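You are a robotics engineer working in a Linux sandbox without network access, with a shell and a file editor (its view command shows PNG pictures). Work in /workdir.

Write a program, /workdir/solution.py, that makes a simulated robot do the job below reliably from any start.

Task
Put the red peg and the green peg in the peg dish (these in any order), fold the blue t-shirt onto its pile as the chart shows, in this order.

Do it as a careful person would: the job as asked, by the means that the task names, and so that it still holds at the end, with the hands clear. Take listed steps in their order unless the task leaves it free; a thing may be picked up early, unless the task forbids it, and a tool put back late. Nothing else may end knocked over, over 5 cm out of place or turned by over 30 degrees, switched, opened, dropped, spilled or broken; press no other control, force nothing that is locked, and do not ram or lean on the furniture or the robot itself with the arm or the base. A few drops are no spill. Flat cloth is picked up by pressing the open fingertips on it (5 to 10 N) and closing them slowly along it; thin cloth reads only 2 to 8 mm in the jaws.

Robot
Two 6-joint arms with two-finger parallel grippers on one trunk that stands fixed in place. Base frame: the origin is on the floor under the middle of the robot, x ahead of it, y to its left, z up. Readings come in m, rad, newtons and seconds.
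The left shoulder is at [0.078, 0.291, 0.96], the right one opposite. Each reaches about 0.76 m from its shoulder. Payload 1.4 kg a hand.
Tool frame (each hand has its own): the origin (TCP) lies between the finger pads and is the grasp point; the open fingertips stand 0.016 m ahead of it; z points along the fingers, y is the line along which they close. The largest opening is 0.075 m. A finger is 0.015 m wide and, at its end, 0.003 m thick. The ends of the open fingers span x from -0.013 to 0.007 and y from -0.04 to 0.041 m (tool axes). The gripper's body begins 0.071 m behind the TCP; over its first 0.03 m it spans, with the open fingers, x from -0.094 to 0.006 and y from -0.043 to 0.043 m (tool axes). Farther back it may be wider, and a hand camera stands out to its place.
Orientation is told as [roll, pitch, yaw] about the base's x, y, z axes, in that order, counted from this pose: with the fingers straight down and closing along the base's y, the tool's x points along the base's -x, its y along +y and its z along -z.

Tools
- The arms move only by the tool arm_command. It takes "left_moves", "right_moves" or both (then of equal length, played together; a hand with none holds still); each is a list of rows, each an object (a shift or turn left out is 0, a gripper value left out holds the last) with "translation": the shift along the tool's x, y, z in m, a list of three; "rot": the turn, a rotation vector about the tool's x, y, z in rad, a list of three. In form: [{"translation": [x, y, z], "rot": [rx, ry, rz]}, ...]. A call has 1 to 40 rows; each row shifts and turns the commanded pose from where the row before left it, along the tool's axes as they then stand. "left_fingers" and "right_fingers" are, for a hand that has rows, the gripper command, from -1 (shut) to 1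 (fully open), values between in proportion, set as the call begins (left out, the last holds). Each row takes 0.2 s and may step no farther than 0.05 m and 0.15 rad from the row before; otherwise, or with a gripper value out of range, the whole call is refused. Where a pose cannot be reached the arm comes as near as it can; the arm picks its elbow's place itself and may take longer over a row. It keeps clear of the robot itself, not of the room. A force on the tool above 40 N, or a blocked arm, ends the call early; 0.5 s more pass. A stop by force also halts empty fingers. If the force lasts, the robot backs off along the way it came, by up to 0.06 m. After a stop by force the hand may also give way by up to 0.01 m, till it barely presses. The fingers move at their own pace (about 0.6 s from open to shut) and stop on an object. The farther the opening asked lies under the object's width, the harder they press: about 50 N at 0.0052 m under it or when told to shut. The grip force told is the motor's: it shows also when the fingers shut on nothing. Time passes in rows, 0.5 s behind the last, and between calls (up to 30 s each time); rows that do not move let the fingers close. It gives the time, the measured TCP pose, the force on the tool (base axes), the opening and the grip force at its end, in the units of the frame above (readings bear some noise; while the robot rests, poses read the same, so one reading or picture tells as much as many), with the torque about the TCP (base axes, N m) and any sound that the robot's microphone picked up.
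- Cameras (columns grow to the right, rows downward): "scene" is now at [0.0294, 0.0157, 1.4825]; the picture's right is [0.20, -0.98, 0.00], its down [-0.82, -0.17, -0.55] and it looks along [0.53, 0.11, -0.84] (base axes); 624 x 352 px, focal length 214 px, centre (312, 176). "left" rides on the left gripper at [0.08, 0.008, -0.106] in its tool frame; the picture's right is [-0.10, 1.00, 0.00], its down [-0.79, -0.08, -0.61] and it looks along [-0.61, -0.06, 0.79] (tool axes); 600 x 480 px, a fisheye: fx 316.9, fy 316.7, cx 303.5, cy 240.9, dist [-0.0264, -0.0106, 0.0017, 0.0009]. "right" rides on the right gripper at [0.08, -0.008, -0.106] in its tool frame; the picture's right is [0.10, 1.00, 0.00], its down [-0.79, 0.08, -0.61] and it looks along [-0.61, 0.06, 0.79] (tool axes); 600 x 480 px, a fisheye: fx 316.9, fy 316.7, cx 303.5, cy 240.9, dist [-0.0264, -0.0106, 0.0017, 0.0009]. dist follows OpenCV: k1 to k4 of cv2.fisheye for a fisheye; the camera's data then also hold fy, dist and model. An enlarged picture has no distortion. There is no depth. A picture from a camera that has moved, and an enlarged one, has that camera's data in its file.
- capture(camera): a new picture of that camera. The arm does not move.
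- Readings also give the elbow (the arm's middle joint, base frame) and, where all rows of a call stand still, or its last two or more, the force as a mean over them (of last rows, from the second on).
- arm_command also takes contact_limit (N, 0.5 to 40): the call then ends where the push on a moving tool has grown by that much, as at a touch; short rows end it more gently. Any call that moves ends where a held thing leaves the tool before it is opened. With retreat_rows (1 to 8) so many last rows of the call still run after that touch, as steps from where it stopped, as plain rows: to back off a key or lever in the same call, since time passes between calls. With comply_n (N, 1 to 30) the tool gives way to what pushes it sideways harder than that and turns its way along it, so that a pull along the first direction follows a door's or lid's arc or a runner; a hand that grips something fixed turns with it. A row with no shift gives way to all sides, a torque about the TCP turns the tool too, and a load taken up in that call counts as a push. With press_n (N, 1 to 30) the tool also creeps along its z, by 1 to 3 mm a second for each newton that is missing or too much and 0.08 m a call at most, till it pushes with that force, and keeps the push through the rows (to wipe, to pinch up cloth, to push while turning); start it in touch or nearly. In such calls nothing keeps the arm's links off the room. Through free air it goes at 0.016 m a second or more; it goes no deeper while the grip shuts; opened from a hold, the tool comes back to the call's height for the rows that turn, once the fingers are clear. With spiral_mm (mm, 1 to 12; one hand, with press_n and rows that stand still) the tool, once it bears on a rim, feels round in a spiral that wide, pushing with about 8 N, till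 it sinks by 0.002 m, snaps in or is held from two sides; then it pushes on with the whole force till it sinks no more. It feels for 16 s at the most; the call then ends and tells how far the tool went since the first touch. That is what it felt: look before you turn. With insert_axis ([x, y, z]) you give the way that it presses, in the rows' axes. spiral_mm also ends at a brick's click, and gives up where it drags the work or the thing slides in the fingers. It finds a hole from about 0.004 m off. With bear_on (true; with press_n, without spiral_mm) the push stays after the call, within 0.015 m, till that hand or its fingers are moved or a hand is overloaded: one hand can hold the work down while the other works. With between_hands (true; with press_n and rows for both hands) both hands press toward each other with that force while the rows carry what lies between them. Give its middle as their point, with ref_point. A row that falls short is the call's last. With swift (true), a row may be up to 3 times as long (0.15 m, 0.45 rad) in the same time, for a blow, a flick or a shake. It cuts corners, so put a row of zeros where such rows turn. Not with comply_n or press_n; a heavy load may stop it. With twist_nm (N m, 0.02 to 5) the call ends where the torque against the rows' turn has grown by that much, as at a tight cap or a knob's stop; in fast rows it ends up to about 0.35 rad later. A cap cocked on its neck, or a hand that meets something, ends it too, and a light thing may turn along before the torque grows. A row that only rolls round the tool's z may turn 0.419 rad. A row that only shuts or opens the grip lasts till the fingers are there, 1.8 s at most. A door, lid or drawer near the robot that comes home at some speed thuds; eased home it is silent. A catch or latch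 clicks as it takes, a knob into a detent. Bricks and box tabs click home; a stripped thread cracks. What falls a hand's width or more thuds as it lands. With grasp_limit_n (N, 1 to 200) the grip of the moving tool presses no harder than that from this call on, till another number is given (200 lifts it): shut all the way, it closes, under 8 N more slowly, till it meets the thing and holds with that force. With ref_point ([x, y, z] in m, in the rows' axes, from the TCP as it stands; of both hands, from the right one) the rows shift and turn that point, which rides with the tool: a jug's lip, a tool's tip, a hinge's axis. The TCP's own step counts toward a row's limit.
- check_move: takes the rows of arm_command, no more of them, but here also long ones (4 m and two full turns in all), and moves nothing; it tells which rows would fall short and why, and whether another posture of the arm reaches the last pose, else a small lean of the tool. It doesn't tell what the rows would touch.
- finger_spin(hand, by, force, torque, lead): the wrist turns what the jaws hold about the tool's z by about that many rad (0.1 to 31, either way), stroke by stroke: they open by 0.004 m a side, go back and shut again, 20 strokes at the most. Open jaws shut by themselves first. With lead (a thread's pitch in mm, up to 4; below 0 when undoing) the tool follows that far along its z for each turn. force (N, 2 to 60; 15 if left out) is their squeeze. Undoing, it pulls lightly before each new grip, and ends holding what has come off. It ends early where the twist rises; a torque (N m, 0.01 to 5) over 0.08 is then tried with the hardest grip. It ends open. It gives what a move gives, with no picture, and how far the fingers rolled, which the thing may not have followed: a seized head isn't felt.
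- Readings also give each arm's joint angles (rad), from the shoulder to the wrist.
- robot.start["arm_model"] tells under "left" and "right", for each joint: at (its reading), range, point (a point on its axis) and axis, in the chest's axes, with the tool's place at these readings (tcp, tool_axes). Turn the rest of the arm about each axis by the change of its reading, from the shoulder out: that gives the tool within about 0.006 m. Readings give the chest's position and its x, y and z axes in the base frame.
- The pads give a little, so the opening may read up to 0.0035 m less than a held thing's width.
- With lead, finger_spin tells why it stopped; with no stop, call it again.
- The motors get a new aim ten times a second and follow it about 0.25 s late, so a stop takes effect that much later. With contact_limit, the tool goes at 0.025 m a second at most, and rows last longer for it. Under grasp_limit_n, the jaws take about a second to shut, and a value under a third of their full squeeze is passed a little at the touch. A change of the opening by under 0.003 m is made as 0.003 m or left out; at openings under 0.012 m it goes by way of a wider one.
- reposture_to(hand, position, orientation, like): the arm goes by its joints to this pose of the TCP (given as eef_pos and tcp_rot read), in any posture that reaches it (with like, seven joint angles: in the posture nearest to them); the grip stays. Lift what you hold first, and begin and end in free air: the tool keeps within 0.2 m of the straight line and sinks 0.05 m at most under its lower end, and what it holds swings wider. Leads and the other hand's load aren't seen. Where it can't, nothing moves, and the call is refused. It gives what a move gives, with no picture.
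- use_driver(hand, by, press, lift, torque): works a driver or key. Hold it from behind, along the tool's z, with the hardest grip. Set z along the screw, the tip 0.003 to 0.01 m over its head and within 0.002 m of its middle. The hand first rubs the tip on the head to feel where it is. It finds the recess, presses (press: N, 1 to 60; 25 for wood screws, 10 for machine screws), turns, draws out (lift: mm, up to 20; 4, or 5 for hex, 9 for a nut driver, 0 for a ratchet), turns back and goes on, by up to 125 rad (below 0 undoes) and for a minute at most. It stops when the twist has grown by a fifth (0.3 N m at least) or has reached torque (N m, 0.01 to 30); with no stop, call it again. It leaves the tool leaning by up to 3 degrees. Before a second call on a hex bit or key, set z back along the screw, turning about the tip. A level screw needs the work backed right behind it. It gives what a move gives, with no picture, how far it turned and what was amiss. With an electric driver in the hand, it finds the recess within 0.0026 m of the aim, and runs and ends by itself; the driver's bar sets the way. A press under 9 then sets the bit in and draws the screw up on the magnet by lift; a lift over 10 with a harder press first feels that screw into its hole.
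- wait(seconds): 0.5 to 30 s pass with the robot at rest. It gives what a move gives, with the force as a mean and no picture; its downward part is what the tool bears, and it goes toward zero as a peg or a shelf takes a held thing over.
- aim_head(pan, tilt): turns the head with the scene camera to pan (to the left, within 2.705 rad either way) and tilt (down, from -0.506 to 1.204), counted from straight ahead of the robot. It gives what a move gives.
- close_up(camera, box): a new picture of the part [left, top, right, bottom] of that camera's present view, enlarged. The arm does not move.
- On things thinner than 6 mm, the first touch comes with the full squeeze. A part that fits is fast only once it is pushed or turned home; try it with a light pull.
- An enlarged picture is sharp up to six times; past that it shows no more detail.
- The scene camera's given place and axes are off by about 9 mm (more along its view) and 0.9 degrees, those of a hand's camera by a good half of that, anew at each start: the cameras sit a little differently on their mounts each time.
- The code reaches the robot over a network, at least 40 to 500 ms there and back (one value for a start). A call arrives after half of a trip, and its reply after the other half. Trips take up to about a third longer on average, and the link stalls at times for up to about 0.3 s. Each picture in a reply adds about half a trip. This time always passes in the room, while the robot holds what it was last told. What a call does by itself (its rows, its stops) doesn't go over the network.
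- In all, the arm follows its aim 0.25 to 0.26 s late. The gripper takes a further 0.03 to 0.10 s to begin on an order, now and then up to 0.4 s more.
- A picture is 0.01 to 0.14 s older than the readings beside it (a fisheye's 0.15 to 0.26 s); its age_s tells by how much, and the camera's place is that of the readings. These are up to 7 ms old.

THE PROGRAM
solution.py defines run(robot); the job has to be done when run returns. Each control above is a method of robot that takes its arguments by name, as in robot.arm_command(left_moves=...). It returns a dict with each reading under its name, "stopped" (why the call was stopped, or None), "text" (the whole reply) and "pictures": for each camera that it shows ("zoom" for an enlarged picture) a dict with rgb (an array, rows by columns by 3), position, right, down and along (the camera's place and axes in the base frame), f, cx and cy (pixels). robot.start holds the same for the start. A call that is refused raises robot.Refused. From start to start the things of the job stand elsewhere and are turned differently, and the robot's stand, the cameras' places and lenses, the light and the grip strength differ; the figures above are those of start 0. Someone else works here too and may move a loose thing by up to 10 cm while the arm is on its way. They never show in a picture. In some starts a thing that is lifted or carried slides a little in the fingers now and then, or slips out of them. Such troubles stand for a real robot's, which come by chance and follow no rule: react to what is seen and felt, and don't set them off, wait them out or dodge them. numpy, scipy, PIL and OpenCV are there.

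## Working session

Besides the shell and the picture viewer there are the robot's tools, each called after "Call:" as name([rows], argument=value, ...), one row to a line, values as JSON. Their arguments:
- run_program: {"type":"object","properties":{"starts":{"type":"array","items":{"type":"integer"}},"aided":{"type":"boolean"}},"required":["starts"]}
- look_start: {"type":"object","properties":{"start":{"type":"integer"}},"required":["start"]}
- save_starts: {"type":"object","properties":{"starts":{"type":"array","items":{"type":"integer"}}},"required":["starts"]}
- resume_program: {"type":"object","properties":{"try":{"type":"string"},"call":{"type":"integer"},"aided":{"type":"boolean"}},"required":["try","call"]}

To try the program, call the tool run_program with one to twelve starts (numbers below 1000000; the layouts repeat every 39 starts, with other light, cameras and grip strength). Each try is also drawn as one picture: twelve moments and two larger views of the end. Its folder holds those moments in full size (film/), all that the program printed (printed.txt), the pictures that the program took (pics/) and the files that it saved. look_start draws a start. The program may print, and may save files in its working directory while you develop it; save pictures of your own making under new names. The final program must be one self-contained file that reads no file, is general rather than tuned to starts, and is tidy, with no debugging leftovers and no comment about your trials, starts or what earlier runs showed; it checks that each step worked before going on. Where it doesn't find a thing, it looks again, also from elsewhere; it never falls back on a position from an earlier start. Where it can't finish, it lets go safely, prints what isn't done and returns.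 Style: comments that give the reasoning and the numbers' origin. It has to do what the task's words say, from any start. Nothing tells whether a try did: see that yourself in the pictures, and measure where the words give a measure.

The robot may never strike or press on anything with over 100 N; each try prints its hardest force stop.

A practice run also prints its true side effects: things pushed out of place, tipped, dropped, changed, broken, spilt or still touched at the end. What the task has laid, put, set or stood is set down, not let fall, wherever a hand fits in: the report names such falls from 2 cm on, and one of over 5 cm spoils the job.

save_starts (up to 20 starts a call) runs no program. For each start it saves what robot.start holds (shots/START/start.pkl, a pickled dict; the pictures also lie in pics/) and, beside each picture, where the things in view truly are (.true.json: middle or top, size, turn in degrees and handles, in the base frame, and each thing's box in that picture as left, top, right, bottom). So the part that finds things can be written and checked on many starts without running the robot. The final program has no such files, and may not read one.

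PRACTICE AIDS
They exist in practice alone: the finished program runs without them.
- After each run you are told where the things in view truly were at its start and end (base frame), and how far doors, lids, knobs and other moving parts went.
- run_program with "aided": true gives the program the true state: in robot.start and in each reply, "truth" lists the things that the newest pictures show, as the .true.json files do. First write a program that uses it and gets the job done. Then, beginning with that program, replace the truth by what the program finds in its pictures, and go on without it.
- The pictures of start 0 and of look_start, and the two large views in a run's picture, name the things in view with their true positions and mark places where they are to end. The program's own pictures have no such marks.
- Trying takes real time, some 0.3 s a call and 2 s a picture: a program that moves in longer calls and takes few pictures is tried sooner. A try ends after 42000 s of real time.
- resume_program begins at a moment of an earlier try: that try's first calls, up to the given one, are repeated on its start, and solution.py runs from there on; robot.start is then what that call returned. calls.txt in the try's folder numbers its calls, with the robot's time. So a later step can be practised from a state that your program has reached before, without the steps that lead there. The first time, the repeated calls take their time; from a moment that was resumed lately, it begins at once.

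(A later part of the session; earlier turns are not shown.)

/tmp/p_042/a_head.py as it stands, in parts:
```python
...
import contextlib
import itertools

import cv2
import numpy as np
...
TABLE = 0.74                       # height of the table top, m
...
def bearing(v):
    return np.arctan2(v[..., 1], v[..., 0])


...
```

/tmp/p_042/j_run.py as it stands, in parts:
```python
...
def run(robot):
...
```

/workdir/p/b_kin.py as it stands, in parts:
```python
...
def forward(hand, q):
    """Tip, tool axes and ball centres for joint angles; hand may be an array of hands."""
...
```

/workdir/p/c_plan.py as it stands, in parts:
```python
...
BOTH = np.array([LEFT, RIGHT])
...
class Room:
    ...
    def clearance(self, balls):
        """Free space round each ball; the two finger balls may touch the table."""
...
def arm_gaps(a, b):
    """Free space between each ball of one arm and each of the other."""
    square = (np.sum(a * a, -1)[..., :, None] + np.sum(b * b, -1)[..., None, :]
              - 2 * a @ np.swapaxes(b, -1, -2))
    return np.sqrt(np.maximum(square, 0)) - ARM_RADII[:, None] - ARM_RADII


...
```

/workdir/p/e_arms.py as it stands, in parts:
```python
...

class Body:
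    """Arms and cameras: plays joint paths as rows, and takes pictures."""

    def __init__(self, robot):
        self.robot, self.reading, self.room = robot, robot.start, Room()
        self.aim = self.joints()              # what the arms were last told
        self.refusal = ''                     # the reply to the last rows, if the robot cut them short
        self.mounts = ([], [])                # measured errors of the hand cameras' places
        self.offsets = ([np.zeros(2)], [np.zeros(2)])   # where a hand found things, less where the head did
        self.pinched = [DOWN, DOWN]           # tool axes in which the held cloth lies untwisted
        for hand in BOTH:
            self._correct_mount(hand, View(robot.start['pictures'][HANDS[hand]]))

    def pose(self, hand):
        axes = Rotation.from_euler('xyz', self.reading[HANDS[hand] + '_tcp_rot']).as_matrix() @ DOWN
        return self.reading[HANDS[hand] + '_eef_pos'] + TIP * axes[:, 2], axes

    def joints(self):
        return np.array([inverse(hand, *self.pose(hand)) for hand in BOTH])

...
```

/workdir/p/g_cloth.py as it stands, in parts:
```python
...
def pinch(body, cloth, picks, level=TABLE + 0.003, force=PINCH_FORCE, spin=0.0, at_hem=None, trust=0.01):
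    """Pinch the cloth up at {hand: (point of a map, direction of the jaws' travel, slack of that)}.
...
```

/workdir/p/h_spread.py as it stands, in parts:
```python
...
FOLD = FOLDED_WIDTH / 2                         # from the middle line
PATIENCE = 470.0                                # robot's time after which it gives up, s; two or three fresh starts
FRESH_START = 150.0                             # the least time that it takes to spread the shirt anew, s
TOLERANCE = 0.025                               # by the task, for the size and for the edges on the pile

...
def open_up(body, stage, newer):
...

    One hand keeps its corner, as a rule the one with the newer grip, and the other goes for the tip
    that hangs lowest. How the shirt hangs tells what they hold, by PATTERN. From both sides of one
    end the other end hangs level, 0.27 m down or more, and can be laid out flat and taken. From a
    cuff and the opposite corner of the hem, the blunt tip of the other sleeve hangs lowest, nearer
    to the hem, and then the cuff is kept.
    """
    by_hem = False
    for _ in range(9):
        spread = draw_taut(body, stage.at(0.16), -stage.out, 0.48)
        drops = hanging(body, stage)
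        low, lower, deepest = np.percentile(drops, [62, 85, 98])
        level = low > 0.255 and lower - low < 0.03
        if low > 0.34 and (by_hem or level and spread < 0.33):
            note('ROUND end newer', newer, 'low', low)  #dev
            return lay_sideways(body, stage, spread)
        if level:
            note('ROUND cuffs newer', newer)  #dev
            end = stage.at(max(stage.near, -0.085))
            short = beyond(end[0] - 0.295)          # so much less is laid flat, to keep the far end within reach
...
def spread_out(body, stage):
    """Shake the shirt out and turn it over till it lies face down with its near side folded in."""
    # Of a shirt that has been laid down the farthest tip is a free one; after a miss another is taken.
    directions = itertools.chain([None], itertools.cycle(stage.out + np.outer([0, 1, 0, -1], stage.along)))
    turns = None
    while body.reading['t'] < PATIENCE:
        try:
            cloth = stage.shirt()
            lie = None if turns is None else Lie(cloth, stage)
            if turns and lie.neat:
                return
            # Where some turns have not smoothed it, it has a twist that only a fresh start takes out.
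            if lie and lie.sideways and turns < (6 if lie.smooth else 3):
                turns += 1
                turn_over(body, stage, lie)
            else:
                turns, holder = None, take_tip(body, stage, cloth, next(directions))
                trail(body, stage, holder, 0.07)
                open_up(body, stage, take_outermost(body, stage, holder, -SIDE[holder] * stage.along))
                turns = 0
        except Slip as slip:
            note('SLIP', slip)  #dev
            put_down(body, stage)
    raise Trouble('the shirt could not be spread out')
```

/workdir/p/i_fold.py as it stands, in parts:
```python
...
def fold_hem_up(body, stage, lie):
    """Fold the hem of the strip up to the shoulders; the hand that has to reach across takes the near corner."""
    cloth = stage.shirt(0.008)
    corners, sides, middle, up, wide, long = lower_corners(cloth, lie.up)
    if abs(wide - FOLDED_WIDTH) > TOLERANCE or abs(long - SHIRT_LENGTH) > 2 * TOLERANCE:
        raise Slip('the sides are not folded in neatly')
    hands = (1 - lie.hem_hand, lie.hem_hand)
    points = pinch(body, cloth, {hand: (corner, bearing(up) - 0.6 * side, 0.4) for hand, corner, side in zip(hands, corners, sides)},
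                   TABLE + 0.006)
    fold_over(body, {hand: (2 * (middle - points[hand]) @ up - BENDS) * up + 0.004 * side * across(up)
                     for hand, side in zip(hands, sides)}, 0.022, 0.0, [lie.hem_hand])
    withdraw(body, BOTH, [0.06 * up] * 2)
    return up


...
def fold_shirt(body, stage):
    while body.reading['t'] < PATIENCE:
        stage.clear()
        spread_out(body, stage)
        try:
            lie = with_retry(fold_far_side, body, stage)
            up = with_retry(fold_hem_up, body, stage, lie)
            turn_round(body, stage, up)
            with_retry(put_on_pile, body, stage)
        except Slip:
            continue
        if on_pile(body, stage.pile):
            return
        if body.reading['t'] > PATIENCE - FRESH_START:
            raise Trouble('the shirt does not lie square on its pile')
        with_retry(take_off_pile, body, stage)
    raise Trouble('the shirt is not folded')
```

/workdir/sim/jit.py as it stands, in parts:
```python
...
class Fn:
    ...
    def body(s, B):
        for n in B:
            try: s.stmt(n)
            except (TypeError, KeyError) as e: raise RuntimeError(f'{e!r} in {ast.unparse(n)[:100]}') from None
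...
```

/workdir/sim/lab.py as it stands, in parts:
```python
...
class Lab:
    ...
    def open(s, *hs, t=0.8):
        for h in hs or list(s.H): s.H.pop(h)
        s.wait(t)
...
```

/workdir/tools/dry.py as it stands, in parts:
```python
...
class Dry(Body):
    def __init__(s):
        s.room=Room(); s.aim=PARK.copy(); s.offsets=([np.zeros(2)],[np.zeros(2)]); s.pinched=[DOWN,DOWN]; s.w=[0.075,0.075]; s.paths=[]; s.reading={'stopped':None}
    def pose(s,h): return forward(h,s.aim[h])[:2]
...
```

```bash
cd /workdir; cat > /tmp/ed3.py <<'EOF'
import sys; sys.path.insert(0,'/tmp'); from sub import sub
H,G,I,F,E,A='p/h_spread.py','p/g_cloth.py','p/i_fold.py','p/f_pegs.py','p/e_arms.py','p/a_head.py'
sub(A,"import itertools\n","import itertools\nimport time\n")
sub(E,"""

class Body:""","""# A try ends after 42000 s of real time, of which a twentieth is kept in hand. In robot's time,
# five fresh starts on the shirt are thought enough.
TIME_LIMIT, PATIENCE = 40000.0, 1400.0


class Body:""")
sub(E,"""        self.aim = self.joints()              # what""","""        self.began = time.monotonic()
        self.aim = self.joints()              # what""")
sub(E,"""    def pose(self, hand):
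""",'''    def time_left(self):
        """Seconds of robot's time that remain, at the pace so far."""
        used, spent = self.reading['t'], time.monotonic() - self.began
        return min(PATIENCE, used * TIME_LIMIT / spent) - used

    def pose(self, hand):
''')
sub(H,"""PATIENCE = 470.0                                # robot's time after which it gives up, s; two or three fresh starts
FRESH_START = 150.0                             # the least time that it takes to spread the shirt anew, s
""","""SPREADING, FINISHING = 100.0, 130.0             # robot's time for spreading the shirt, and for all after that, s
""")
sub(H,"    while body.reading['t'] < PATIENCE:\n","    while body.time_left() > FINISHING:\n")
sub(H,"""    for _ in range(9):
        spread = draw_taut""","""    for _ in range(9):
        if body.time_left() < FINISHING:
            break
        spread = draw_taut""")
sub(I,"    while body.reading['t'] < PATIENCE:\n","    while body.time_left() > FINISHING:\n")
sub(I,"        if body.reading['t'] > PATIENCE - FRESH_START:\n","        if body.time_left() < SPREADING + FINISHING:\n")
EOF
python /tmp/ed3.py; sed -i 's/^        s.room=Room(); s.aim=PARK.copy();/        s.time_left=lambda:999; s.room=Room(); s.aim=PARK.copy();/' tools/dry.py; time python tools/dry.py h "(0.07,)" $(seq 0 38) 2>&1 | grep "hem 1" | cut -c1-200
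```

```text
0 x 0.47 y 0.00 a -0.0 hem 1 skew -0.07: . . 11 . . gap 6 min 8 [(42, np.float64(0.53)), (140, np.float64(0.38))]
1 x 0.44 y 0.00 a -0.0 hem 1 skew -0.07: . . 9 . . gap 5 min 5 [(74, np.float64(0.45)), (133, np.float64(0.23))]
2 x 0.38 y 0.00 a -0.0 hem 1 skew -0.07: . . . . . gap 19 min 18 [(42, np.float64(0.37)), (127, np.float64(0.08))]
3 x 0.38 y 0.06 a -0.0 hem 1 skew -0.07: . . . . . gap 18 min 18 [(51, np.float64(0.45)), (120, np.float64(0.15))]
4 x 0.39 y 0.00 a -0.0 hem 1 skew -0.07: . . 13 . . gap 23 min 16 [(58, np.float64(0.45)), (127, np.float64(0.15))]
5 x 0.38 y 0.00 a -0.0 hem 1 skew -0.07: . . . . . gap 19 min 18 [(42, np.float64(0.37)), (127, np.float64(0.08))]
6 x 0.40 y 0.00 a -0.0 hem 1 skew -0.07: . . 12 . . gap 22 min 18 [(65, np.float64(0.45)), (127, np.float64(0.15))]
7 x 0.44 y 0.00 a -0.0 hem 1 skew -0.07: . . 9 . . gap 5 min 5 [(74, np.float64(0.45)), (133, np.float64(0.23))]
8 x 0.38 y 0.02 a -0.0 hem 1 skew -0.07: . . . . . gap 23 min 18 [(35, np.float64(0.45)), (133, np.float64(0.08))]
9 x 0.38 y 0.02 a -0.0 hem 1 skew -0.07: . . . . . gap 23 min 18 [(35, np.float64(0.45)), (133, np.float64(0.08))]
10 x 0.38 y 0.00 a -0.0 hem 1 skew -0.07: . . . . . gap 19 min 18 [(42, np.float64(0.37)), (127, np.float64(0.08))]
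11 x 0.38 y 0.00 a -0.0 hem 1 skew -0.07: . . . . . gap 19 min 18 [(42, np.float64(0.37)), (127, np.float64(0.08))]
12 x 0.38 y 0.00 a -0.0 hem 1 skew -0.07: . . . . . gap 23 min 19 [(35, np.float64(0.45)), (133, np.float64(0.08))]
13 x 0.38 y 0.00 a -0.0 hem 1 skew -0.07: . . . . . gap 22 min 18 [(38, np.float64(0.45)), (127, np.float64(0.07))]
14 x 0.38 y 0.00 a -0.0 hem 1 skew -0.07: . . . . . gap 18 min 15 [(42, np.float64(0.38)), (130, np.float64(0.07))]
15 x 0.38 y 0.00 a -0.0 hem 1 skew -0.07: . . . . . gap 19 min 18 [(42, np.float64(0.37)), (127, np.float64(0.08))]
16 x 0.38 y 0.05 a -0.0 hem 1 skew -0.07: . . 16 . . gap 19 min 17 [(51, np.float64(0.45)), (120, np.float64(0.15))]
17 x 0.38 y 0.00 a -0.0 hem 1 skew -0.07: . . . . . gap 19 min 18 [(42, np.float64(0.37)), (127, np.float64(0.08))]
18 x 0.38 y 0.02 a -0.0 hem 1 skew -0.07: . . . . . gap 23 min 18 [(35, np.float64(0.45)), (133, np.float64(0.08))]
19 x 0.38 y 0.00 a -0.0 hem 1 skew -0.07: . . . . . gap 19 min 18 [(42, np.float64(0.37)), (127, np.float64(0.08))]
20 x 0.38 y 0.00 a -0.0 hem 1 skew -0.07: . . . . . gap 19 min 18 [(42, np.float64(0.37)), (127, np.float64(0.08))]
21 x 0.38 y 0.00 a -0.0 hem 1 skew -0.07: . . . . . gap 19 min 18 [(42, np.float64(0.37)), (127, np.float64(0.08))]
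22 x 0.38 y -0.16 a -0.0 hem 1 skew -0.07:  gap  min 0 []the cloth is out of reach
23 x 0.45 y -0.25 a 0.5 hem 1 skew -0.07:  gap  min 0 []the cloth is out of reach
24 x 0.40 y 0.00 a -0.0 hem 1 skew -0.07: . . 12 . . gap 22 min 18 [(65, np.float64(0.45)), (127, np.float64(0.15))]
25 x 0.38 y -0.01 a -0.0 hem 1 skew -0.07: . . . . . gap 23 min 16 [(35, np.float64(0.45)), (133, np.float64(0.08))]
26 x 0.38 y 0.00 a -0.0 hem 1 skew -0.07: . . . . . gap 19 min 18 [(42, np.float64(0.37)), (127, np.float64(0.08))]
27 x 0.38 y 0.00 a -0.0 hem 1 skew -0.07: . . . . . gap 22 min 18 [(39, np.float64(0.45)), (124, np.float64(0.08))]
28 x 0.40 y 0.00 a -0.0 hem 1 skew -0.07: . . 12 . . gap 22 min 18 [(65, np.float64(0.45)), (127, np.float64(0.15))]
29 x 0.45 y -0.36 a 0.5 hem 1 skew -0.07:  gap  min 0 []the cloth is out of reach
30 x 0.39 y -0.01 a -0.0 hem 1 skew -0.07: . . . . . gap 20 min 18 [(55, np.float64(0.45)), (127, np.float64(0.07))]
31 x 0.40 y 0.00 a -0.0 hem 1 skew -0.07: . . 12 . . gap 22 min 18 [(65, np.float64(0.45)), (127, np.float64(0.15))]
32 x 0.38 y 0.02 a -0.0 hem 1 skew -0.07: . . . . . gap 23 min 18 [(35, np.float64(0.45)), (133, np.float64(0.08))]
33 x 0.40 y -0.25 a 0.1 hem 1 skew -0.07:  gap  min 0 []the cloth is out of reach
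34 x 0.39 y 0.00 a -0.0 hem 1 skew -0.07: . . 13 . . gap 23 min 16 [(58, np.float64(0.45)), (127, np.float64(0.15))]
35 x 0.39 y 0.00 a -0.0 hem 1 skew -0.07: . . 13 . . gap 23 min 16 [(58, np.float64(0.45)), (127, np.float64(0.15))]
36 x 0.38 y 0.00 a -0.0 hem 1 skew -0.07: . . . . . gap 19 min 18 [(42, np.float64(0.37)), (127, np.float64(0.08))]
37 x 0.38 y 0.03 a -0.0 hem 1 skew -0.07: . . . . . gap 23 min 17 [(35, np.float64(0.45)), (133, np.float64(0.07))]
38 x 0.38 y 0.00 a -0.0 hem 1 skew -0.07: . . . . . gap 19 min 18 [(42, np.float64(0.37)), (127, np.float64(0.08))]
real	1m14.549s
user	2m2.228s
sys	0m2.396s
```

```bash
cd /workdir; cat > /tmp/dh.py <<'EOF'
import sys; sys.path.insert(0,'/workdir/tools'); import dry; from dry import *
for n in map(int,sys.argv[1:]):
    print(run_(n,1,0.07,'h') if 0 else dry.run(n,1,0.07,'h')); b=dry.run.last; p=b.last[2]
    tip,ax,balls=forward(BOTH,p); g=arm_gaps(balls[:,0],balls[:,1]); fr=b.room.clearance(balls)
    for k in range(0,len(p),2):
        i,j=np.unravel_index(g[k].argmin(),g[k].shape)
        print(k,'L',tip[k,0].round(3),'z',ax[k,0,:,2].round(2),'cl',round(np.degrees(bearing(ax[k,0,:,1]))),'xax',round(np.degrees(bearing(ax[k,0,:,0]))),'R',tip[k,1].round(3),'z',ax[k,1,:,2].round(2),'cl',round(np.degrees(bearing(ax[k,1,:,1]))),'gap',round(1000*g[k].min()),i,j,'free',round(1000*fr[k,0,2:].min()),2+fr[k,0,2:].argmin(),'q',p[k,0].round(2))
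EOF
python /tmp/dh.py 34 2 | cut -c1-230
```

```text
34 x 0.39 y 0.00 a -0.0 hem 1 skew -0.07: . . 13 . . gap 23 min 16 [(58, np.float64(0.45)), (127, np.float64(0.15))]
0 L [ 0.309 -0.194  0.747] z [ 0.36 -0.22 -0.91] cl 58 xax 147 R [ 0.458 -0.202  0.744] z [ 0.1   0.09 -0.99] cl 127 gap 30 7 13 free 12 13 q [1.14 1.1  1.03 0.64 1.81 0.53]
2 L [ 0.315 -0.18   0.765] z [ 0.39 -0.27 -0.88] cl 52 xax 142 R [ 0.461 -0.19   0.766] z [ 0.09  0.1  -0.99] cl 121 gap 31 7 13 free 12 13 q [1.13 0.97 1.23 0.5  1.81 0.41]
4 L [ 0.316 -0.166  0.789] z [ 0.38 -0.3  -0.88] cl 51 xax 141 R [ 0.462 -0.177  0.789] z [ 0.09  0.1  -0.99] cl 114 gap 26 7 13 free 12 13 q [1.11 0.86 1.34 0.48 1.77 0.38]
6 L [ 0.317 -0.139  0.811] z [ 0.38 -0.32 -0.87] cl 52 xax 142 R [ 0.465 -0.152  0.811] z [ 0.1   0.11 -0.99] cl 107 gap 21 7 13 free 12 13 q [1.07 0.72 1.51 0.43 1.75 0.37]
8 L [ 0.318 -0.111  0.833] z [ 0.38 -0.35 -0.86] cl 52 xax 144 R [ 0.467 -0.126  0.833] z [ 0.1   0.11 -0.99] cl 99 gap 19 7 13 free 12 13 q [1.04 0.58 1.67 0.37 1.72 0.35]
10 L [ 0.321 -0.068  0.845] z [ 0.39 -0.34 -0.86] cl 54 xax 146 R [ 0.471 -0.084  0.843] z [ 0.08  0.12 -0.99] cl 93 gap 18 3 13 free 12 13 q [0.98 0.44 1.83 0.35 1.71 0.33]
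12 L [ 0.319 -0.024  0.857] z [ 0.38 -0.32 -0.87] cl 55 xax 147 R [ 0.474 -0.042  0.854] z [ 0.07  0.15 -0.99] cl 89 gap 18 3 13 free 12 13 q [0.91 0.31 1.96 0.37 1.68 0.29]
14 L [0.323 0.023 0.857] z [ 0.4  -0.31 -0.86] cl 57 xax 148 R [ 0.481 -0.003  0.849] z [ 0.11  0.15 -0.98] cl 81 gap 19 3 13 free 12 13 q [0.83 0.18 2.12 0.31 1.66 0.23]
16 L [0.329 0.067 0.857] z [ 0.46 -0.29 -0.84] cl 58 xax 148 R [0.485 0.042 0.846] z [ 0.17  0.17 -0.97] cl 75 gap 19 3 13 free 11 13 q [0.75 0.06 2.28 0.23 1.68 0.16]
18 L [0.33  0.099 0.835] z [ 0.44 -0.3  -0.85] cl 60 xax 152 R [0.486 0.073 0.826] z [ 0.16  0.24 -0.96] cl 69 gap 19 3 13 free 12 13 q [0.64 0.05 2.39 0.14 1.6  0.13]
20 L [0.329 0.13  0.814] z [ 0.43 -0.28 -0.86] cl 60 xax 151 R [0.489 0.103 0.807] z [ 0.17  0.3  -0.94] cl 62 gap 19 3 13 free 12 13 q [0.56 0.06 2.48 0.07 1.57 0.04]
22 L [0.326 0.136 0.792] z [ 0.42 -0.28 -0.86] cl 56 xax 146 R [0.486 0.113 0.786] z [ 0.18  0.31 -0.93] cl 67 gap 16 3 13 free 14 13 q [ 0.55  0.12  2.52 -0.03  1.55 -0.04]
24 L [0.326 0.144 0.774] z [ 0.42 -0.24 -0.88] cl 59 xax 149 R [0.49  0.117 0.761] z [ 0.26  0.24 -0.93] cl 72 gap 19 3 13 free 12 13 q [ 0.53  0.19  2.54 -0.09  1.57 -0.  ]
2 x 0.38 y 0.00 a -0.0 hem 1 skew -0.07: . . . . . gap 19 min 18 [(42, np.float64(0.37)), (127, np.float64(0.08))]
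0 L [ 0.298 -0.198  0.746] z [ 0.26 -0.29 -0.92] cl 42 xax 132 R [ 0.448 -0.209  0.744] z [ 0.05  0.06 -1.  ] cl 128 gap 28 3 13 free 20 13 q [1.14 1.11 1.02 0.63 1.69 0.28]
2 L [ 0.298 -0.184  0.767] z [ 0.28 -0.28 -0.92] cl 42 xax 131 R [ 0.451 -0.197  0.766] z [ 0.04  0.09 -0.99] cl 122 gap 29 3 13 free 12 13 q [1.14 1.01 1.13 0.62 1.7  0.27]
4 L [ 0.299 -0.17   0.788] z [ 0.28 -0.31 -0.91] cl 41 xax 131 R [ 0.452 -0.185  0.789] z [ 0.04  0.11 -0.99] cl 115 gap 24 3 13 free 13 13 q [1.12 0.9  1.26 0.58 1.69 0.25]
6 L [ 0.301 -0.143  0.81 ] z [ 0.29 -0.33 -0.9 ] cl 42 xax 132 R [ 0.454 -0.159  0.811] z [ 0.04  0.13 -0.99] cl 108 gap 20 3 13 free 13 13 q [1.09 0.74 1.45 0.51 1.67 0.23]
8 L [ 0.302 -0.117  0.833] z [ 0.31 -0.37 -0.87] cl 42 xax 133 R [ 0.456 -0.132  0.833] z [ 0.03  0.13 -0.99] cl 100 gap 19 3 13 free 13 13 q [1.06 0.59 1.64 0.42 1.66 0.21]
10 L [ 0.305 -0.073  0.846] z [ 0.38 -0.36 -0.85] cl 40 xax 128 R [ 0.461 -0.089  0.843] z [ 0.01  0.13 -0.99] cl 89 gap 18 3 13 free 12 13 q [1.04 0.42 1.85 0.33 1.72 0.11]
12 L [ 0.305 -0.033  0.855] z [ 0.34 -0.33 -0.88] cl 34 xax 120 R [ 0.464 -0.044  0.854] z [ 0.03  0.03 -1.  ] cl 68 gap 19 3 13 free 25 13 q [ 0.99  0.33  1.93  0.4   1.67 -0.05]
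14 L [0.308 0.012 0.853] z [ 0.33 -0.3  -0.89] cl 36 xax 123 R [0.467 0.001 0.852] z [ 0.07  0.03 -1.  ] cl 62 gap 20 3 13 free 27 13 q [ 0.91  0.24  2.05  0.4   1.65 -0.08]
16 L [0.311 0.056 0.851] z [ 0.34 -0.27 -0.9 ] cl 36 xax 123 R [0.47  0.045 0.85 ] z [ 0.15  0.05 -0.99] cl 54 gap 25 6 14 free 29 13 q [ 0.83  0.15  2.16  0.39  1.64 -0.16]
18 L [0.313 0.087 0.831] z [ 0.35 -0.27 -0.9 ] cl 37 xax 123 R [0.472 0.076 0.829] z [ 0.18  0.08 -0.98] cl 49 gap 22 6 14 free 27 13 q [ 0.75  0.11  2.3   0.27  1.61 -0.22]
20 L [0.315 0.119 0.811] z [ 0.36 -0.28 -0.89] cl 38 xax 124 R [0.475 0.107 0.808] z [ 0.19  0.14 -0.97] cl 43 gap 20 6 14 free 26 13 q [ 0.66  0.08  2.44  0.14  1.57 -0.28]
22 L [0.315 0.125 0.789] z [ 0.35 -0.27 -0.89] cl 37 xax 123 R [0.475 0.113 0.787] z [ 0.22  0.11 -0.97] cl 43 gap 20 6 14 free 29 13 q [ 0.64  0.15  2.48  0.05  1.56 -0.32]
24 L [0.315 0.131 0.768] z [ 0.36 -0.27 -0.89] cl 37 xax 124 R [0.476 0.12  0.766] z [ 0.23  0.11 -0.97] cl 43 gap 19 6 14 free 29 13 q [ 0.62  0.22  2.52 -0.06  1.56 -0.33]
```

```bash
cd /workdir; cat > /tmp/ed4.py <<'EOF'
import sys; sys.path.insert(0,'/tmp'); from sub import sub
sub('p/i_fold.py',"""    points = pinch(body, cloth, {hand: (corner, bearing(up) - 0.6 * side, 0.4) for hand, corner, side in zip(hands, corners, sides)},
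                   TABLE + 0.006)
""","""    # The jaws close across the corners; the near ones more aslant, which turns their camera away from the trunk.
    picks = ((corners[0], bearing(up) - 0.85 * sides[0], 0.22), (corners[1], bearing(up) - 0.6 * sides[1], 0.4))
    points = pinch(body, cloth, dict(zip(hands, picks)), TABLE + 0.006)
""")
EOF
python /tmp/ed4.py;  python tools/dry.py h "(0.07,)" 0 1 2 3 4 6 8 13 16 30 34 37 2>&1 | cut -c1-200 | sed 's/np.float64//g'
```

```text
0 x 0.47 y 0.00 a -0.0 hem 0 skew 0.07: . . 12 . . gap 1 min 4 [(148, (0.53)), (56, (0.3))]
0 x 0.47 y 0.00 a -0.0 hem 1 skew -0.07: . . 10 . . gap 7 min 9 [(39, (0.52)), (143, (0.38))]
1 x 0.44 y 0.00 a -0.0 hem 0 skew 0.07: . . 12 . . gap 5 min 8 [(148, (0.53)), (63, (0.3))]
1 x 0.44 y 0.00 a -0.0 hem 1 skew -0.07: . . 12 . . gap 5 min 8 [(32, (0.52)), (117, (0.3))]
2 x 0.38 y 0.00 a -0.0 hem 0 skew 0.07: . . 12 . . gap 19 min 17 [(139, (0.38)), (50, (0.08))]
2 x 0.38 y 0.00 a -0.0 hem 1 skew -0.07: . . 16 . . gap 19 min 17 [(41, (0.37)), (130, (0.08))]
3 x 0.38 y 0.06 a -0.0 hem 0 skew 0.07: . . . . . gap 26 min 18 [(146, (0.53)), (53, (0.0))]
3 x 0.38 y 0.06 a -0.0 hem 1 skew -0.07: . . . . . gap 14 min 14 [(37, (0.45)), (120, (0.07))]
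4 x 0.39 y 0.00 a -0.0 hem 0 skew 0.07: . . . . . gap 16 min 16 [(136, (0.37)), (53, (0.07))]
4 x 0.39 y 0.00 a -0.0 hem 1 skew -0.07: . . . . . gap 16 min 16 [(44, (0.37)), (127, (0.07))]
6 x 0.40 y 0.00 a -0.0 hem 0 skew 0.07: . . 17 . . gap 9 min 11 [(145, (0.3)), (53, (0.15))]
6 x 0.40 y 0.00 a -0.0 hem 1 skew -0.07: . . 14 . . gap 9 min 11 [(35, (0.3)), (127, (0.15))]
8 x 0.38 y 0.02 a -0.0 hem 0 skew 0.07: . . . . . gap 23 min 18 [(145, (0.45)), (47, (0.08))]
8 x 0.38 y 0.02 a -0.0 hem 1 skew -0.07: . . . . . gap 23 min 18 [(35, (0.45)), (133, (0.08))]
13 x 0.38 y 0.00 a -0.0 hem 0 skew 0.07: . . 12 . . gap 19 min 17 [(139, (0.38)), (50, (0.08))]
13 x 0.38 y 0.00 a -0.0 hem 1 skew -0.07: . . . . . gap 21 min 18 [(37, (0.45)), (127, (0.07))]
16 x 0.38 y 0.05 a -0.0 hem 0 skew 0.07: . . . . . gap 22 min 18 [(141, (0.45)), (53, (0.08))]
16 x 0.38 y 0.05 a -0.0 hem 1 skew -0.07: . . 15 . . gap 13 min 13 [(41, (0.3)), (130, (0.07))]
30 x 0.39 y -0.01 a -0.0 hem 0 skew 0.07: . . . . . gap 13 min 13 [(136, (0.38)), (56, (0.08))]
30 x 0.39 y -0.01 a -0.0 hem 1 skew -0.07: . . . . . gap 16 min 16 [(39, (0.38)), (127, (0.07))]
34 x 0.39 y 0.00 a -0.0 hem 0 skew 0.07: . . . . . gap 16 min 16 [(136, (0.37)), (53, (0.07))]
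34 x 0.39 y 0.00 a -0.0 hem 1 skew -0.07: . . . . . gap 16 min 16 [(44, (0.37)), (127, (0.07))]
37 x 0.38 y 0.03 a -0.0 hem 0 skew 0.07: . . 9 . . gap 24 min 12 [(145, (0.45)), (43, (0.0))]
37 x 0.38 y 0.03 a -0.0 hem 1 skew -0.07: . . . . . gap 23 min 17 [(35, (0.45)), (133, (0.07))]
```

```bash
cd /workdir; python /tmp/dh.py 2 6 | cut -c1-230 | awk 'NR%14==1 || NR%14==0 || NR%14%2==0'
```

```text
2 x 0.38 y 0.00 a -0.0 hem 1 skew -0.07: . . 16 . . gap 19 min 17 [(41, np.float64(0.37)), (130, np.float64(0.08))]
0 L [ 0.298 -0.198  0.746] z [ 0.25 -0.29 -0.92] cl 41 xax 131 R [ 0.448 -0.209  0.744] z [ 0.05  0.06 -1.  ] cl 131 gap 29 6 14 free 22 13 q [1.14 1.11 1.01 0.64 1.68 0.26]
4 L [ 0.298 -0.169  0.789] z [ 0.26 -0.27 -0.93] cl 41 xax 131 R [ 0.453 -0.186  0.789] z [ 0.06  0.07 -1.  ] cl 116 gap 18 3 13 free 14 13 q [1.12 0.94 1.17 0.67 1.69 0.25]
8 L [ 0.3   -0.112  0.834] z [ 0.27 -0.29 -0.92] cl 42 xax 132 R [ 0.459 -0.136  0.833] z [ 0.04  0.14 -0.99] cl 102 gap 18 3 13 free 14 13 q [1.06 0.65 1.5  0.6  1.66 0.2 ]
12 L [ 0.302 -0.034  0.858] z [ 0.28 -0.3  -0.91] cl 33 xax 121 R [ 0.468 -0.043  0.852] z [ 0.04  0.04 -1.  ] cl 72 gap 18 3 13 free 31 13 q [ 0.98  0.37  1.84  0.52  1.64 -0.05]
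16 L [0.308 0.056 0.856] z [ 0.3  -0.26 -0.92] cl 37 xax 124 R [0.472 0.045 0.847] z [ 0.18  0.05 -0.98] cl 60 gap 19 4 13 free 31 13 q [ 0.82  0.16  2.12  0.46  1.61 -0.14]
20 L [0.309 0.121 0.82 ] z [ 0.3  -0.31 -0.9 ] cl 39 xax 128 R [0.477 0.105 0.805] z [ 0.17  0.19 -0.97] cl 47 gap 19 3 13 free 24 13 q [ 0.62  0.06  2.41  0.24  1.49 -0.26]
24 L [0.312 0.135 0.781] z [ 0.29 -0.3  -0.91] cl 40 xax 130 R [0.479 0.118 0.76 ] z [ 0.27  0.11 -0.96] cl 52 gap 18 3 13 free 26 13 q [ 0.56  0.17  2.48  0.06  1.47 -0.29]
6 x 0.40 y 0.00 a -0.0 hem 1 skew -0.07: . . 14 . . gap 9 min 11 [(35, np.float64(0.3)), (127, np.float64(0.15))]
0 L [ 0.317 -0.186  0.745] z [ 0.17 -0.22 -0.96] cl 36 xax 126 R [ 0.469 -0.2    0.745] z [ 0.12  0.12 -0.99] cl 128 gap 18 3 13 free 40 2 q [1.09 1.27 0.69 0.91 1.62 0.14]
4 L [ 0.317 -0.159  0.788] z [ 0.25 -0.23 -0.94] cl 38 xax 127 R [ 0.472 -0.176  0.789] z [ 0.12  0.17 -0.98] cl 118 gap 22 3 13 free 37 13 q [1.09 0.98 1.08 0.75 1.68 0.16]
8 L [ 0.319 -0.105  0.831] z [ 0.31 -0.23 -0.92] cl 39 xax 126 R [ 0.477 -0.125  0.834] z [ 0.19  0.23 -0.95] cl 108 gap 18 15 19 free 33 13 q [1.05 0.7  1.43 0.65 1.73 0.1 ]
12 L [ 0.325 -0.018  0.859] z [ 0.28 -0.32 -0.9 ] cl 39 xax 129 R [ 0.485 -0.039  0.851] z [ 0.21  0.23 -0.95] cl 95 gap 18 3 13 free 44 13 q [ 0.88  0.35  1.86  0.49  1.59 -0.01]
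16 L [0.324 0.064 0.858] z [ 0.31 -0.21 -0.93] cl 32 xax 119 R [0.498 0.055 0.843] z [ 0.27  0.16 -0.95] cl 73 gap 18 4 13 free 52 13 q [ 0.8   0.19  2.06  0.5   1.65 -0.25]
20 L [0.335 0.135 0.816] z [ 0.22 -0.32 -0.92] cl 43 xax 134 R [0.497 0.112 0.804] z [ 0.27  0.32 -0.91] cl 84 gap 18 3 13 free 53 13 q [ 0.48  0.18  2.26  0.34  1.39 -0.3 ]
24 L [0.333 0.145 0.775] z [ 0.33  0.01 -0.94] cl 51 xax 138 R [0.501 0.123 0.759] z [ 0.18  0.45 -0.87] cl 87 gap 18 3 13 free 31 13 q [ 0.65  0.35  2.25  0.28  1.78 -0.09]
```

```bash
cd /workdir; sed -i 's/bearing(up) - 0.85 \* sides\[0\], 0.22)/bearing(up) - 0.82 * sides[0], 0.27)/' p/i_fold.py; python tools/dry.py tfhrp "(0.07,)" 1 2 4 6 8 16 2>&1 | cut -c1-420 | sed 's/np.float64//g'
```

```text
1 x 0.44 y 0.00 a -0.0 hem 0 skew 0.07: . . . . . . gap 146 min 146 [(5, (0.0)), (5, (0.0))] | . . . . . gap 115 min 115 [(-175, (0.0)), (138, (0.6))] | . . 14 . . gap 8 min 10 [(134, (0.53)), (50, (0.38))] | . . . . gap  min 320 [] | [1.0, 0.16] | . . . . . . gap 25 min 34 [(-1, (0.22)), (176, (0.45))] | [[0.46, -0.17, 7.46, 0.03]]
1 x 0.44 y 0.00 a -0.0 hem 1 skew -0.07: . . . . . . gap 146 min 146 [(175, (0.0)), (175, (0.0))] | . . . . . gap 116 min 116 [(-5, (0.0)), (42, (0.6))] | . . 14 . . gap 8 min 10 [(46, (0.53)), (130, (0.37))] | . . . . gap  min 383 [] | [1.0, 0.05] | . . . . . . gap 25 min 34 [(-1, (0.22)), (176, (0.45))] | [[0.46, -0.17, 7.46, 0.03]]
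2 x 0.38 y 0.00 a -0.0 hem 0 skew 0.07: . . . . . . gap 136 min 122 [(5, (0.0)), (-175, (0.0))] | . . . . . gap 92 min 96 [(5, (0.0)), (134, (0.45))] | . . . . . gap 19 min 17 [(139, (0.38)), (50, (0.08))] | . . . . gap  min 302 [] | [1.0, 0.1] | . . . . . . gap 25 min 25 [(-1, (0.3)), (179, (0.38))] | [[0.39, -0.18, 9.73, 0.01]]
2 x 0.38 y 0.00 a -0.0 hem 1 skew -0.07: . . . . . . gap 136 min 122 [(175, (0.0)), (-5, (0.0))] | . . . . . gap 92 min 96 [(175, (0.0)), (46, (0.45))] | . . . . . gap 19 min 19 [(41, (0.38)), (130, (0.08))] | . . . . gap  min 347 [] | [1.0, 0.04] | . . . . . . gap 25 min 25 [(-1, (0.3)), (179, (0.38))] | [[0.39, -0.18, 9.73, 0.01]]
4 x 0.39 y 0.00 a -0.0 hem 0 skew 0.07: . . . . . . gap 137 min 125 [(5, (0.0)), (-175, (0.0))] | . . . . . gap 94 min 98 [(5, (0.0)), (126, (0.45))] | . . . . . gap 16 min 16 [(135, (0.37)), (57, (0.08))] | . . . . gap  min 302 [] | [1.0, 0.1] | . . . . . . gap 25 min 25 [(-1, (0.3)), (179, (0.38))] | [[0.4, -0.16, 6.19, 0.01]]
4 x 0.39 y 0.00 a -0.0 hem 1 skew -0.07: . . . . . . gap 136 min 125 [(175, (0.0)), (-5, (0.0))] | . . . . . gap 95 min 97 [(175, (0.0)), (58, (0.45))] | . . . . . gap 16 min 16 [(46, (0.37)), (124, (0.07))] | . . . . gap  min 353 [] | [1.0, 0.04] | . . . . . . gap 25 min 25 [(-1, (0.3)), (179, (0.38))] | [[0.4, -0.16, 6.19, 0.01]]
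6 x 0.40 y 0.00 a -0.0 hem 0 skew 0.07: . . . . . . gap 136 min 127 [(5, (0.0)), (-175, (0.0))] | . . . . . gap 95 min 100 [(5, (0.0)), (126, (0.45))] | . . . . . gap 11 min 11 [(134, (0.38)), (56, (0.07))] | . . . . gap  min 305 [] | [1.0, 0.16] | . . . . . . gap 26 min 26 [(-1, (0.22)), (179, (0.45))] | [[0.42, -0.13, 6.27, 0.02]]
6 x 0.40 y 0.00 a -0.0 hem 1 skew -0.07: . . . . . . gap 136 min 127 [(175, (0.0)), (-5, (0.0))] | . . . . . gap 96 min 100 [(175, (0.0)), (54, (0.45))] | . . . . . gap 11 min 11 [(46, (0.37)), (124, (0.08))] | . . . . gap  min 359 [] | [1.0, 0.04] | . . . . . . gap 26 min 26 [(-1, (0.22)), (179, (0.45))] | [[0.42, -0.13, 6.27, 0.02]]
8 x 0.38 y 0.02 a -0.0 hem 0 skew 0.07: . . . . . . gap 137 min 110 [(5, (0.0)), (-175, (0.0))] | . . . . . gap 135 min 139 [(5, (0.0)), (-5, (0.38))] | . . . . . gap 24 min 19 [(146, (0.45)), (43, (0.07))] | . . . . gap  min 302 [] | [1.0, 0.1] | . . . . . . gap 25 min 25 [(-1, (0.3)), (179, (0.38))] | [[0.4, -0.14, 7.27, 0.0]]
8 x 0.38 y 0.02 a -0.0 hem 1 skew -0.07: . . . . . . gap 137 min 117 [(175, (0.0)), (-5, (0.0))] | . . . . . gap 123 min 119 [(175, (0.0)), (-171, (0.38))] | . . . . . gap 24 min 18 [(34, (0.45)), (137, (0.08))] | . . . . gap  min 344 [] | [1.0, 0.04] | . . . . . . gap 25 min 25 [(-1, (0.3)), (179, (0.38))] | [[0.4, -0.14, 7.27, 0.0]]
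16 x 0.38 y 0.05 a -0.0 hem 0 skew 0.07: . . . . . . gap 137 min 110 [(5, (0.0)), (-175, (0.0))] | . . . . . gap 97 min 98 [(5, (0.0)), (130, (0.45))] | . . . . . gap 22 min 18 [(141, (0.45)), (53, (0.08))] | . . . . gap  min 302 [] | [1.0, 0.1] | . . . . . . gap 25 min 25 [(-1, (0.3)), (179, (0.38))] | [[0.39, -0.2, 11.46, 0.03]]
16 x 0.38 y 0.05 a -0.0 hem 1 skew -0.07: . . . . . . gap 136 min 123 [(175, (0.0)), (-5, (0.0))] | . . . . . gap 88 min 85 [(175, (0.0)), (50, (0.45))] | . . 17 . . gap 13 min 13 [(41, (0.3)), (130, (0.07))] | . . . . gap  min 370 [] | [1.0, 0.05] | . . . . . . gap 25 min 25 [(-1, (0.3)), (179, (0.38))] | [[0.39, -0.2, 11.46, 0.03]]
```

```bash
cd /workdir; cat emu.sh; for d in keep/040_start149 keep/042_start207 keep/042_start233 keep/041_start160; do echo $d; grep -E "PEGS FAILED|Trouble" $d/log.txt | head -3;  grep -E "^ *[0-9]+ t=" $d/log.txt | awk '{s+=$6; if (NR%25==1) printf "%s:%d ", $2, s} END {print $2, s}'; done; grep -n "PEGS FAILED" -B3 keep/040_start149/log.txt | head; ls runs | tail -3
```

```text
#!/bin/bash
# two at a time
cd /workdir; export OMP_NUM_THREADS=1 OPENBLAS_NUM_THREADS=1; cp solution.py /tmp/sol_$$.py; export SOL=/tmp/sol_$$.py
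printf '%s\n' "$@" | xargs -P2 -n1 python sim/emu.py 2>&1
keep/040_start149
   # PEGS FAILED the pegs are not in the dish
    raise Trouble('the shirt could not be spread out')
<run_path>.Trouble: the shirt could not be spread out
t=2.2:6 t=41.5:112 t=77.2:193 t=111.4:293 t=148.4:394 t=182.7:490 t=221.2:1264 t=None:2404 t=None:3434 t=336.4:4324 t=None:5002 t=414.7:5626 t=454.3:6434 t=493.1:7515 t=535.3:8734 t=None 9222
keep/042_start207
   # PEGS FAILED the pegs are not in the dish
t=2.2:4 t=37.3:971 t=None:1198 t=116.6:1377 t=152.1:1499 t=None:1609 t=None:2500 t=None:4021 t=None:6016 t=325.0:8485 t=None:10294 t=None 10294
keep/042_start233
t=1.9:5 t=38.3:171 t=73.8:328 t=None:1771 t=140.1:2497 t=175.2:3729 t=211.1:6042 t=241.8:8016 t=None:9138 t=302.0 10330
keep/041_start160
t=1.7:4 t=44.6:132 t=87.8:280 t=None:1226 t=None:2116 t=None:2848 t=None:3905 t=294.1:4738 t=None:5775 t=None:7016 t=438.1:7811 t=None 7904
400-      l p=[0.162 0.469 1.038] F=[0.1, -2.7, -2.6] w=0.0422
401-   # lag mm [ 2.  1. -2.] mrad [-14.  -2.  -9.  12. -13. -19.]
402-133 t=None cpu 0.0 real 2 capture camera=scene
403:   # PEGS FAILED the pegs are not in the dish
042_start229
042_start230
042_start233
```

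```bash
cd /workdir; cat > tidy.sh <<'EOF'
#!/bin/bash
cd /workdir; cat p/[a-y]_*.py | grep -v '#dev$' | python -c "import sys; print(sys.stdin.read().rstrip())" > ${1:-solution.py}
EOF
chmod +x tidy.sh; ./tidy.sh /tmp/tidy.py; python -m pyflakes /tmp/tidy.py 2>&1 | head; python -c "import ast;ast.parse(open('/tmp/tidy.py').read())"; grep -nE "note\(|look\(|peek\(|tell\(|slabs|_tb|FLIP|#dev" /tmp/tidy.py; awk 'length>125' /tmp/tidy.py | wc -l; wc /tmp/tidy.py
cat > /tmp/names.py <<'EOF'
import ast,sys,builtins,symtable,re
src=open(sys.argv[1]).read(); top=symtable.symtable(src,'x','exec'); G={s.get_name() for s in top.get_symbols() if s.is_assigned() or s.is_imported() or s.is_namespace()}
def walk(t):
    for s in t.get_symbols():
        n=s.get_name()
        if s.is_global() and s.is_referenced() and n not in G and not hasattr(builtins,n): print('undefined',n,'in',t.get_name())
    for c in t.get_children(): walk(c)
walk(top)
for n in G:
    if len(re.findall(r'\b'+n+r'\b',src))<2: print('unused global',n)
tree=ast.parse(src)
for f in ast.walk(tree):
    if isinstance(f,ast.FunctionDef):
        st={n.id for n in ast.walk(f) if isinstance(n,ast.Name) and isinstance(n.ctx,ast.Store)}|{a.arg for a in f.args.args}
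        ld={n.id for n in ast.walk(f) if isinstance(n,ast.Name) and isinstance(n.ctx,ast.Load)}
        if u:=st-ld-{'_','self'}: print('unused local',f.name,u)
        if len(re.findall(r'\b'+f.name+r'\b',src))<2 and not f.name.startswith('__'): print('unused def',f.name)
at={n.attr for n in ast.walk(tree) if isinstance(n,ast.Attribute) and isinstance(n.ctx,ast.Store)}-{n.attr for n in ast.walk(tree) if isinstance(n,ast.Attribute) and isinstance(n.ctx,ast.Load)}
print('attrs never read',at)
EOF
python /tmp/names.py /tmp/tidy.py; sed -n 1,60p sim/emu.py | cut -c1-200
```

```text
python3.13: No module named pyflakes
11
  1956  13611 103932 /tmp/tidy.py
unused local on_pile {'middle', 'up'}
unused local lead {'fault'}
unused local press {'fault'}
attrs never read {'red', 'green'}
# local stand-in for the robot: soft arms, pegs, cloth, simple pictures
import numpy as np, cv2, json, os, sys, pickle, time
sys.path[:0] = ['/workdir/sim', '/workdir/tools']
from draw import *
import cloth, prog
from scipy.spatial.transform import Rotation as Rot
G = {}; exec(open('/workdir/sim/frozen.py').read(), G); forward, inverse, HANDS, DOWN, BOTH, STIFF = (G[k] for k in ('forward', 'inverse', 'HANDS', 'DOWN', 'BOTH', 'STIFFNESS'))
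QLO = np.array([-2.583, -1.536, 0.035, -1.536, 0.035, -2.059]); QHI = np.array([3.019, 2.059, 3.054, 1.536, 3.107, 2.059])
def Rz(a): return Rot.from_euler('z', a).as_matrix()
LAYOUTS = pickle.load(open('/workdir/sim/layouts.pkl', 'rb')) if os.path.exists('/workdir/sim/layouts.pkl') else {}
class Emu:
    class Refused(Exception): pass
    def __init__(s, n, out=None, shirt='heap', live=True, **cp):
        s.L = L = pickle.loads(pickle.dumps(LAYOUTS[n % 39])); s.rg = rg = np.random.default_rng(n); s.out = out; s.n = 0; s.t = 0.0; s.live = live; s.awake = 0.0; s.wake = 0; s.notes = []
        s.st0 = pickle.load(open(f'/workdir/shots/{n % 39}/start.pkl', 'rb'))
        s.cmd = [(np.array(s.st0[h + '_eef_pos']), Rot.from_euler('xyz', s.st0[h + '_tcp_rot']).as_matrix() @ DOWN) for h in HANDS]
        s.qc = np.array([inverse(h, *s.cmd[h]) for h in BOTH]); s.q = s.qc.copy(); s.qf = s.qc.copy(); s.ql = s.qc.copy()
        s.off = rg.normal(size=(2, 6)) * [0.005, 0.006, 0.008, 0.025, 0.025, 0.03]; s.sag = rg.normal(size=(2, 6, 6)) * 0.003
        s.lo = -np.array([5, 11, 18, 5, 9, 7]) * 1e-3 * rg.uniform(0.6, 1.3, (2, 6)); s.hi = np.array([4, 17, 7, 14, 6, 7]) * 1e-3 * rg.uniform(0.6, 1.3, (2, 6))
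        s.w = np.full(2, 0.075); s.wc = s.w.copy(); s.F = np.zeros((2, 3)); s.pull = np.zeros((2, 3)); s.hold = [None, None]; s.pan, s.tilt = s.st0['head pan, tilt']
        s.cerr = {c: (rg.normal(size=3) * (0.0055 if c == 'scene' else 0.003), Rot.from_rotvec(rg.normal(size=3) * (0.009 if c == 'scene' else 0.005)).as_matrix()) for c in ('scene', 'left', 'right')}
        s.pegs = [[np.r_[p[:2], 0.748], Rz(p[2])] for p in L['pegs']]
        s.lasttip = np.zeros((2, 2, 2)); s.cl = Cloth(**cp); s.setboxes(); c = L['heap']
        if isinstance(shirt, str):
            X = np.load('/workdir/sim/heap.npy'); s.cl.x[:, :3] = X @ Rz(c[2]).T + [c[0], c[1], 0]
        elif isinstance(shirt, tuple): s.cl.place(np.array(shirt[:2]), shirt[2], *shirt[3:]); s.cl.settle(0.2)
        s.start = s.reply(); s.start['pictures'] = {c: s.picture(c) for c in ('scene', 'left', 'right')}; s.start['truth'] = s.truth()
    def setboxes(s):
        L = s.L; a, d = L['front']; u = np.array([np.cos(a), np.sin(a), 0]); s.table = (u * (d + 0.39) + [0, 0, 0.72], (0.78, 1.7, 0.04), a)
        s.pile = (np.r_[L['pile'][:2], 0.761], (0.189, 0.229, 0.042), L['pile'][2]); c = L['chart']; s.chart = (np.r_[np.array(c[:2]) + 0.05 * np.array([np.cos(c[2]), np.sin(c[2])]), 0.87], (0.02, 0.4
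        s.cl.boxes([s.table, s.pile, (np.r_[L['dish'][:2], 0.755], (0.13, 0.12, 0.03), L['dish'][2]), s.chart, ((-0.1, 0, 0.885), (0.514, 0.82, 0.02), 0)])
    def true(s, q=None):
        q = s.q if q is None else q; return forward(BOTH, q + s.off + np.einsum('hij,hj->hi', s.sag, q - [0, .6, 1.6, .7, 1.57, 0]))
    def truth(s):
        X = s.cl.x[:, :3].astype(float)
        return [dict(name='blue t-shirt', centre=X.mean(0).round(3).tolist(), top_z=round(X[:, 2].max(), 3), own_corners=[X[KEY[k]].round(3).tolist() for k in ('H1', 'H2', 'S2', 'S1')], neck=((X[KEY['
    def reply(s, stopped=None):
        p, R, _ = forward(BOTH, s.q); r = dict(t=round(s.t, 1), stopped=stopped, text=stopped or '', pictures={}); s.n += 1
        for h, k in enumerate(HANDS):
            r[k + '_eef_pos'] = p[h].round(4).tolist(); r[k + '_tcp_rot'] = Rot.from_matrix(R[h] @ DOWN.T).as_euler('xyz').round(3).tolist()
            r[k + '_contact_force'] = (s.F[h] + s.rg.normal(size=3) * 1.5).round(1).tolist(); r[k + '_gripper_width'] = round(float(s.w[h]), 4)
        return r
    def inside(s, box, p, m=0.0): return np.all(abs(Rz(box[2]).T @ (p - box[0]))[:2] < np.array(box[1][:2]) / 2 + m)
    def floor(s, p): return 0.782 if s.inside(s.pile, p, -0.012) else 0.74 if s.inside(s.table, p) else 0.0
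    def say(s, m):
        if not s.notes or s.notes[-1][1] != m: s.notes.append((round(s.t, 1), m))
    def tick(s):
        dt = 0.05; s.t += dt; old = s.true(); s.ql += (s.qc - s.ql) * 0.3; s.qf = np.clip(s.qf, s.ql - s.hi, s.ql - s.lo); q = s.qf.copy(); s.F[:] = 0
        for h in BOTH:
            z = forward(h, q[h] + 1e-4 * np.vstack([np.zeros(6), np.eye(6)]))[0]; q[h] += ((z[1:] - z[0]) / 1e-4) @ s.pull[h] / STIFF * 0.5
        s.pull *= 0.8
        p, R, B = s.true(q); tip = p + 0.016 * R[..., 2]
        for h in BOTH:
            pen = s.floor(tip[h]) + 0.001 + 0.007 * abs(R[h, 2, 0]) - tip[h, 2]
            if pen > 0:
                z = forward(h, q[h] + 1e-4 * np.vstack([np.zeros(6), np.eye(6)]))[0][:, 2]; J = (z[1:] - z[0]) / 1e-4; f = pen / (J @ (J / STIFF)); q[h] += f * J / STIFF; s.F[h, 2] = f
            if B[h, 2:, 2].min() - 0.018 < 0.738: s.say('body on the table')
            for b in B[h, :3]:
                if s.inside(s.chart, b, 0.01) and b[2] < 1.0: s.say('hit the chart')
        s.q = q; p, R, B = s.true(); w0 = s.w.copy(); A = []
```

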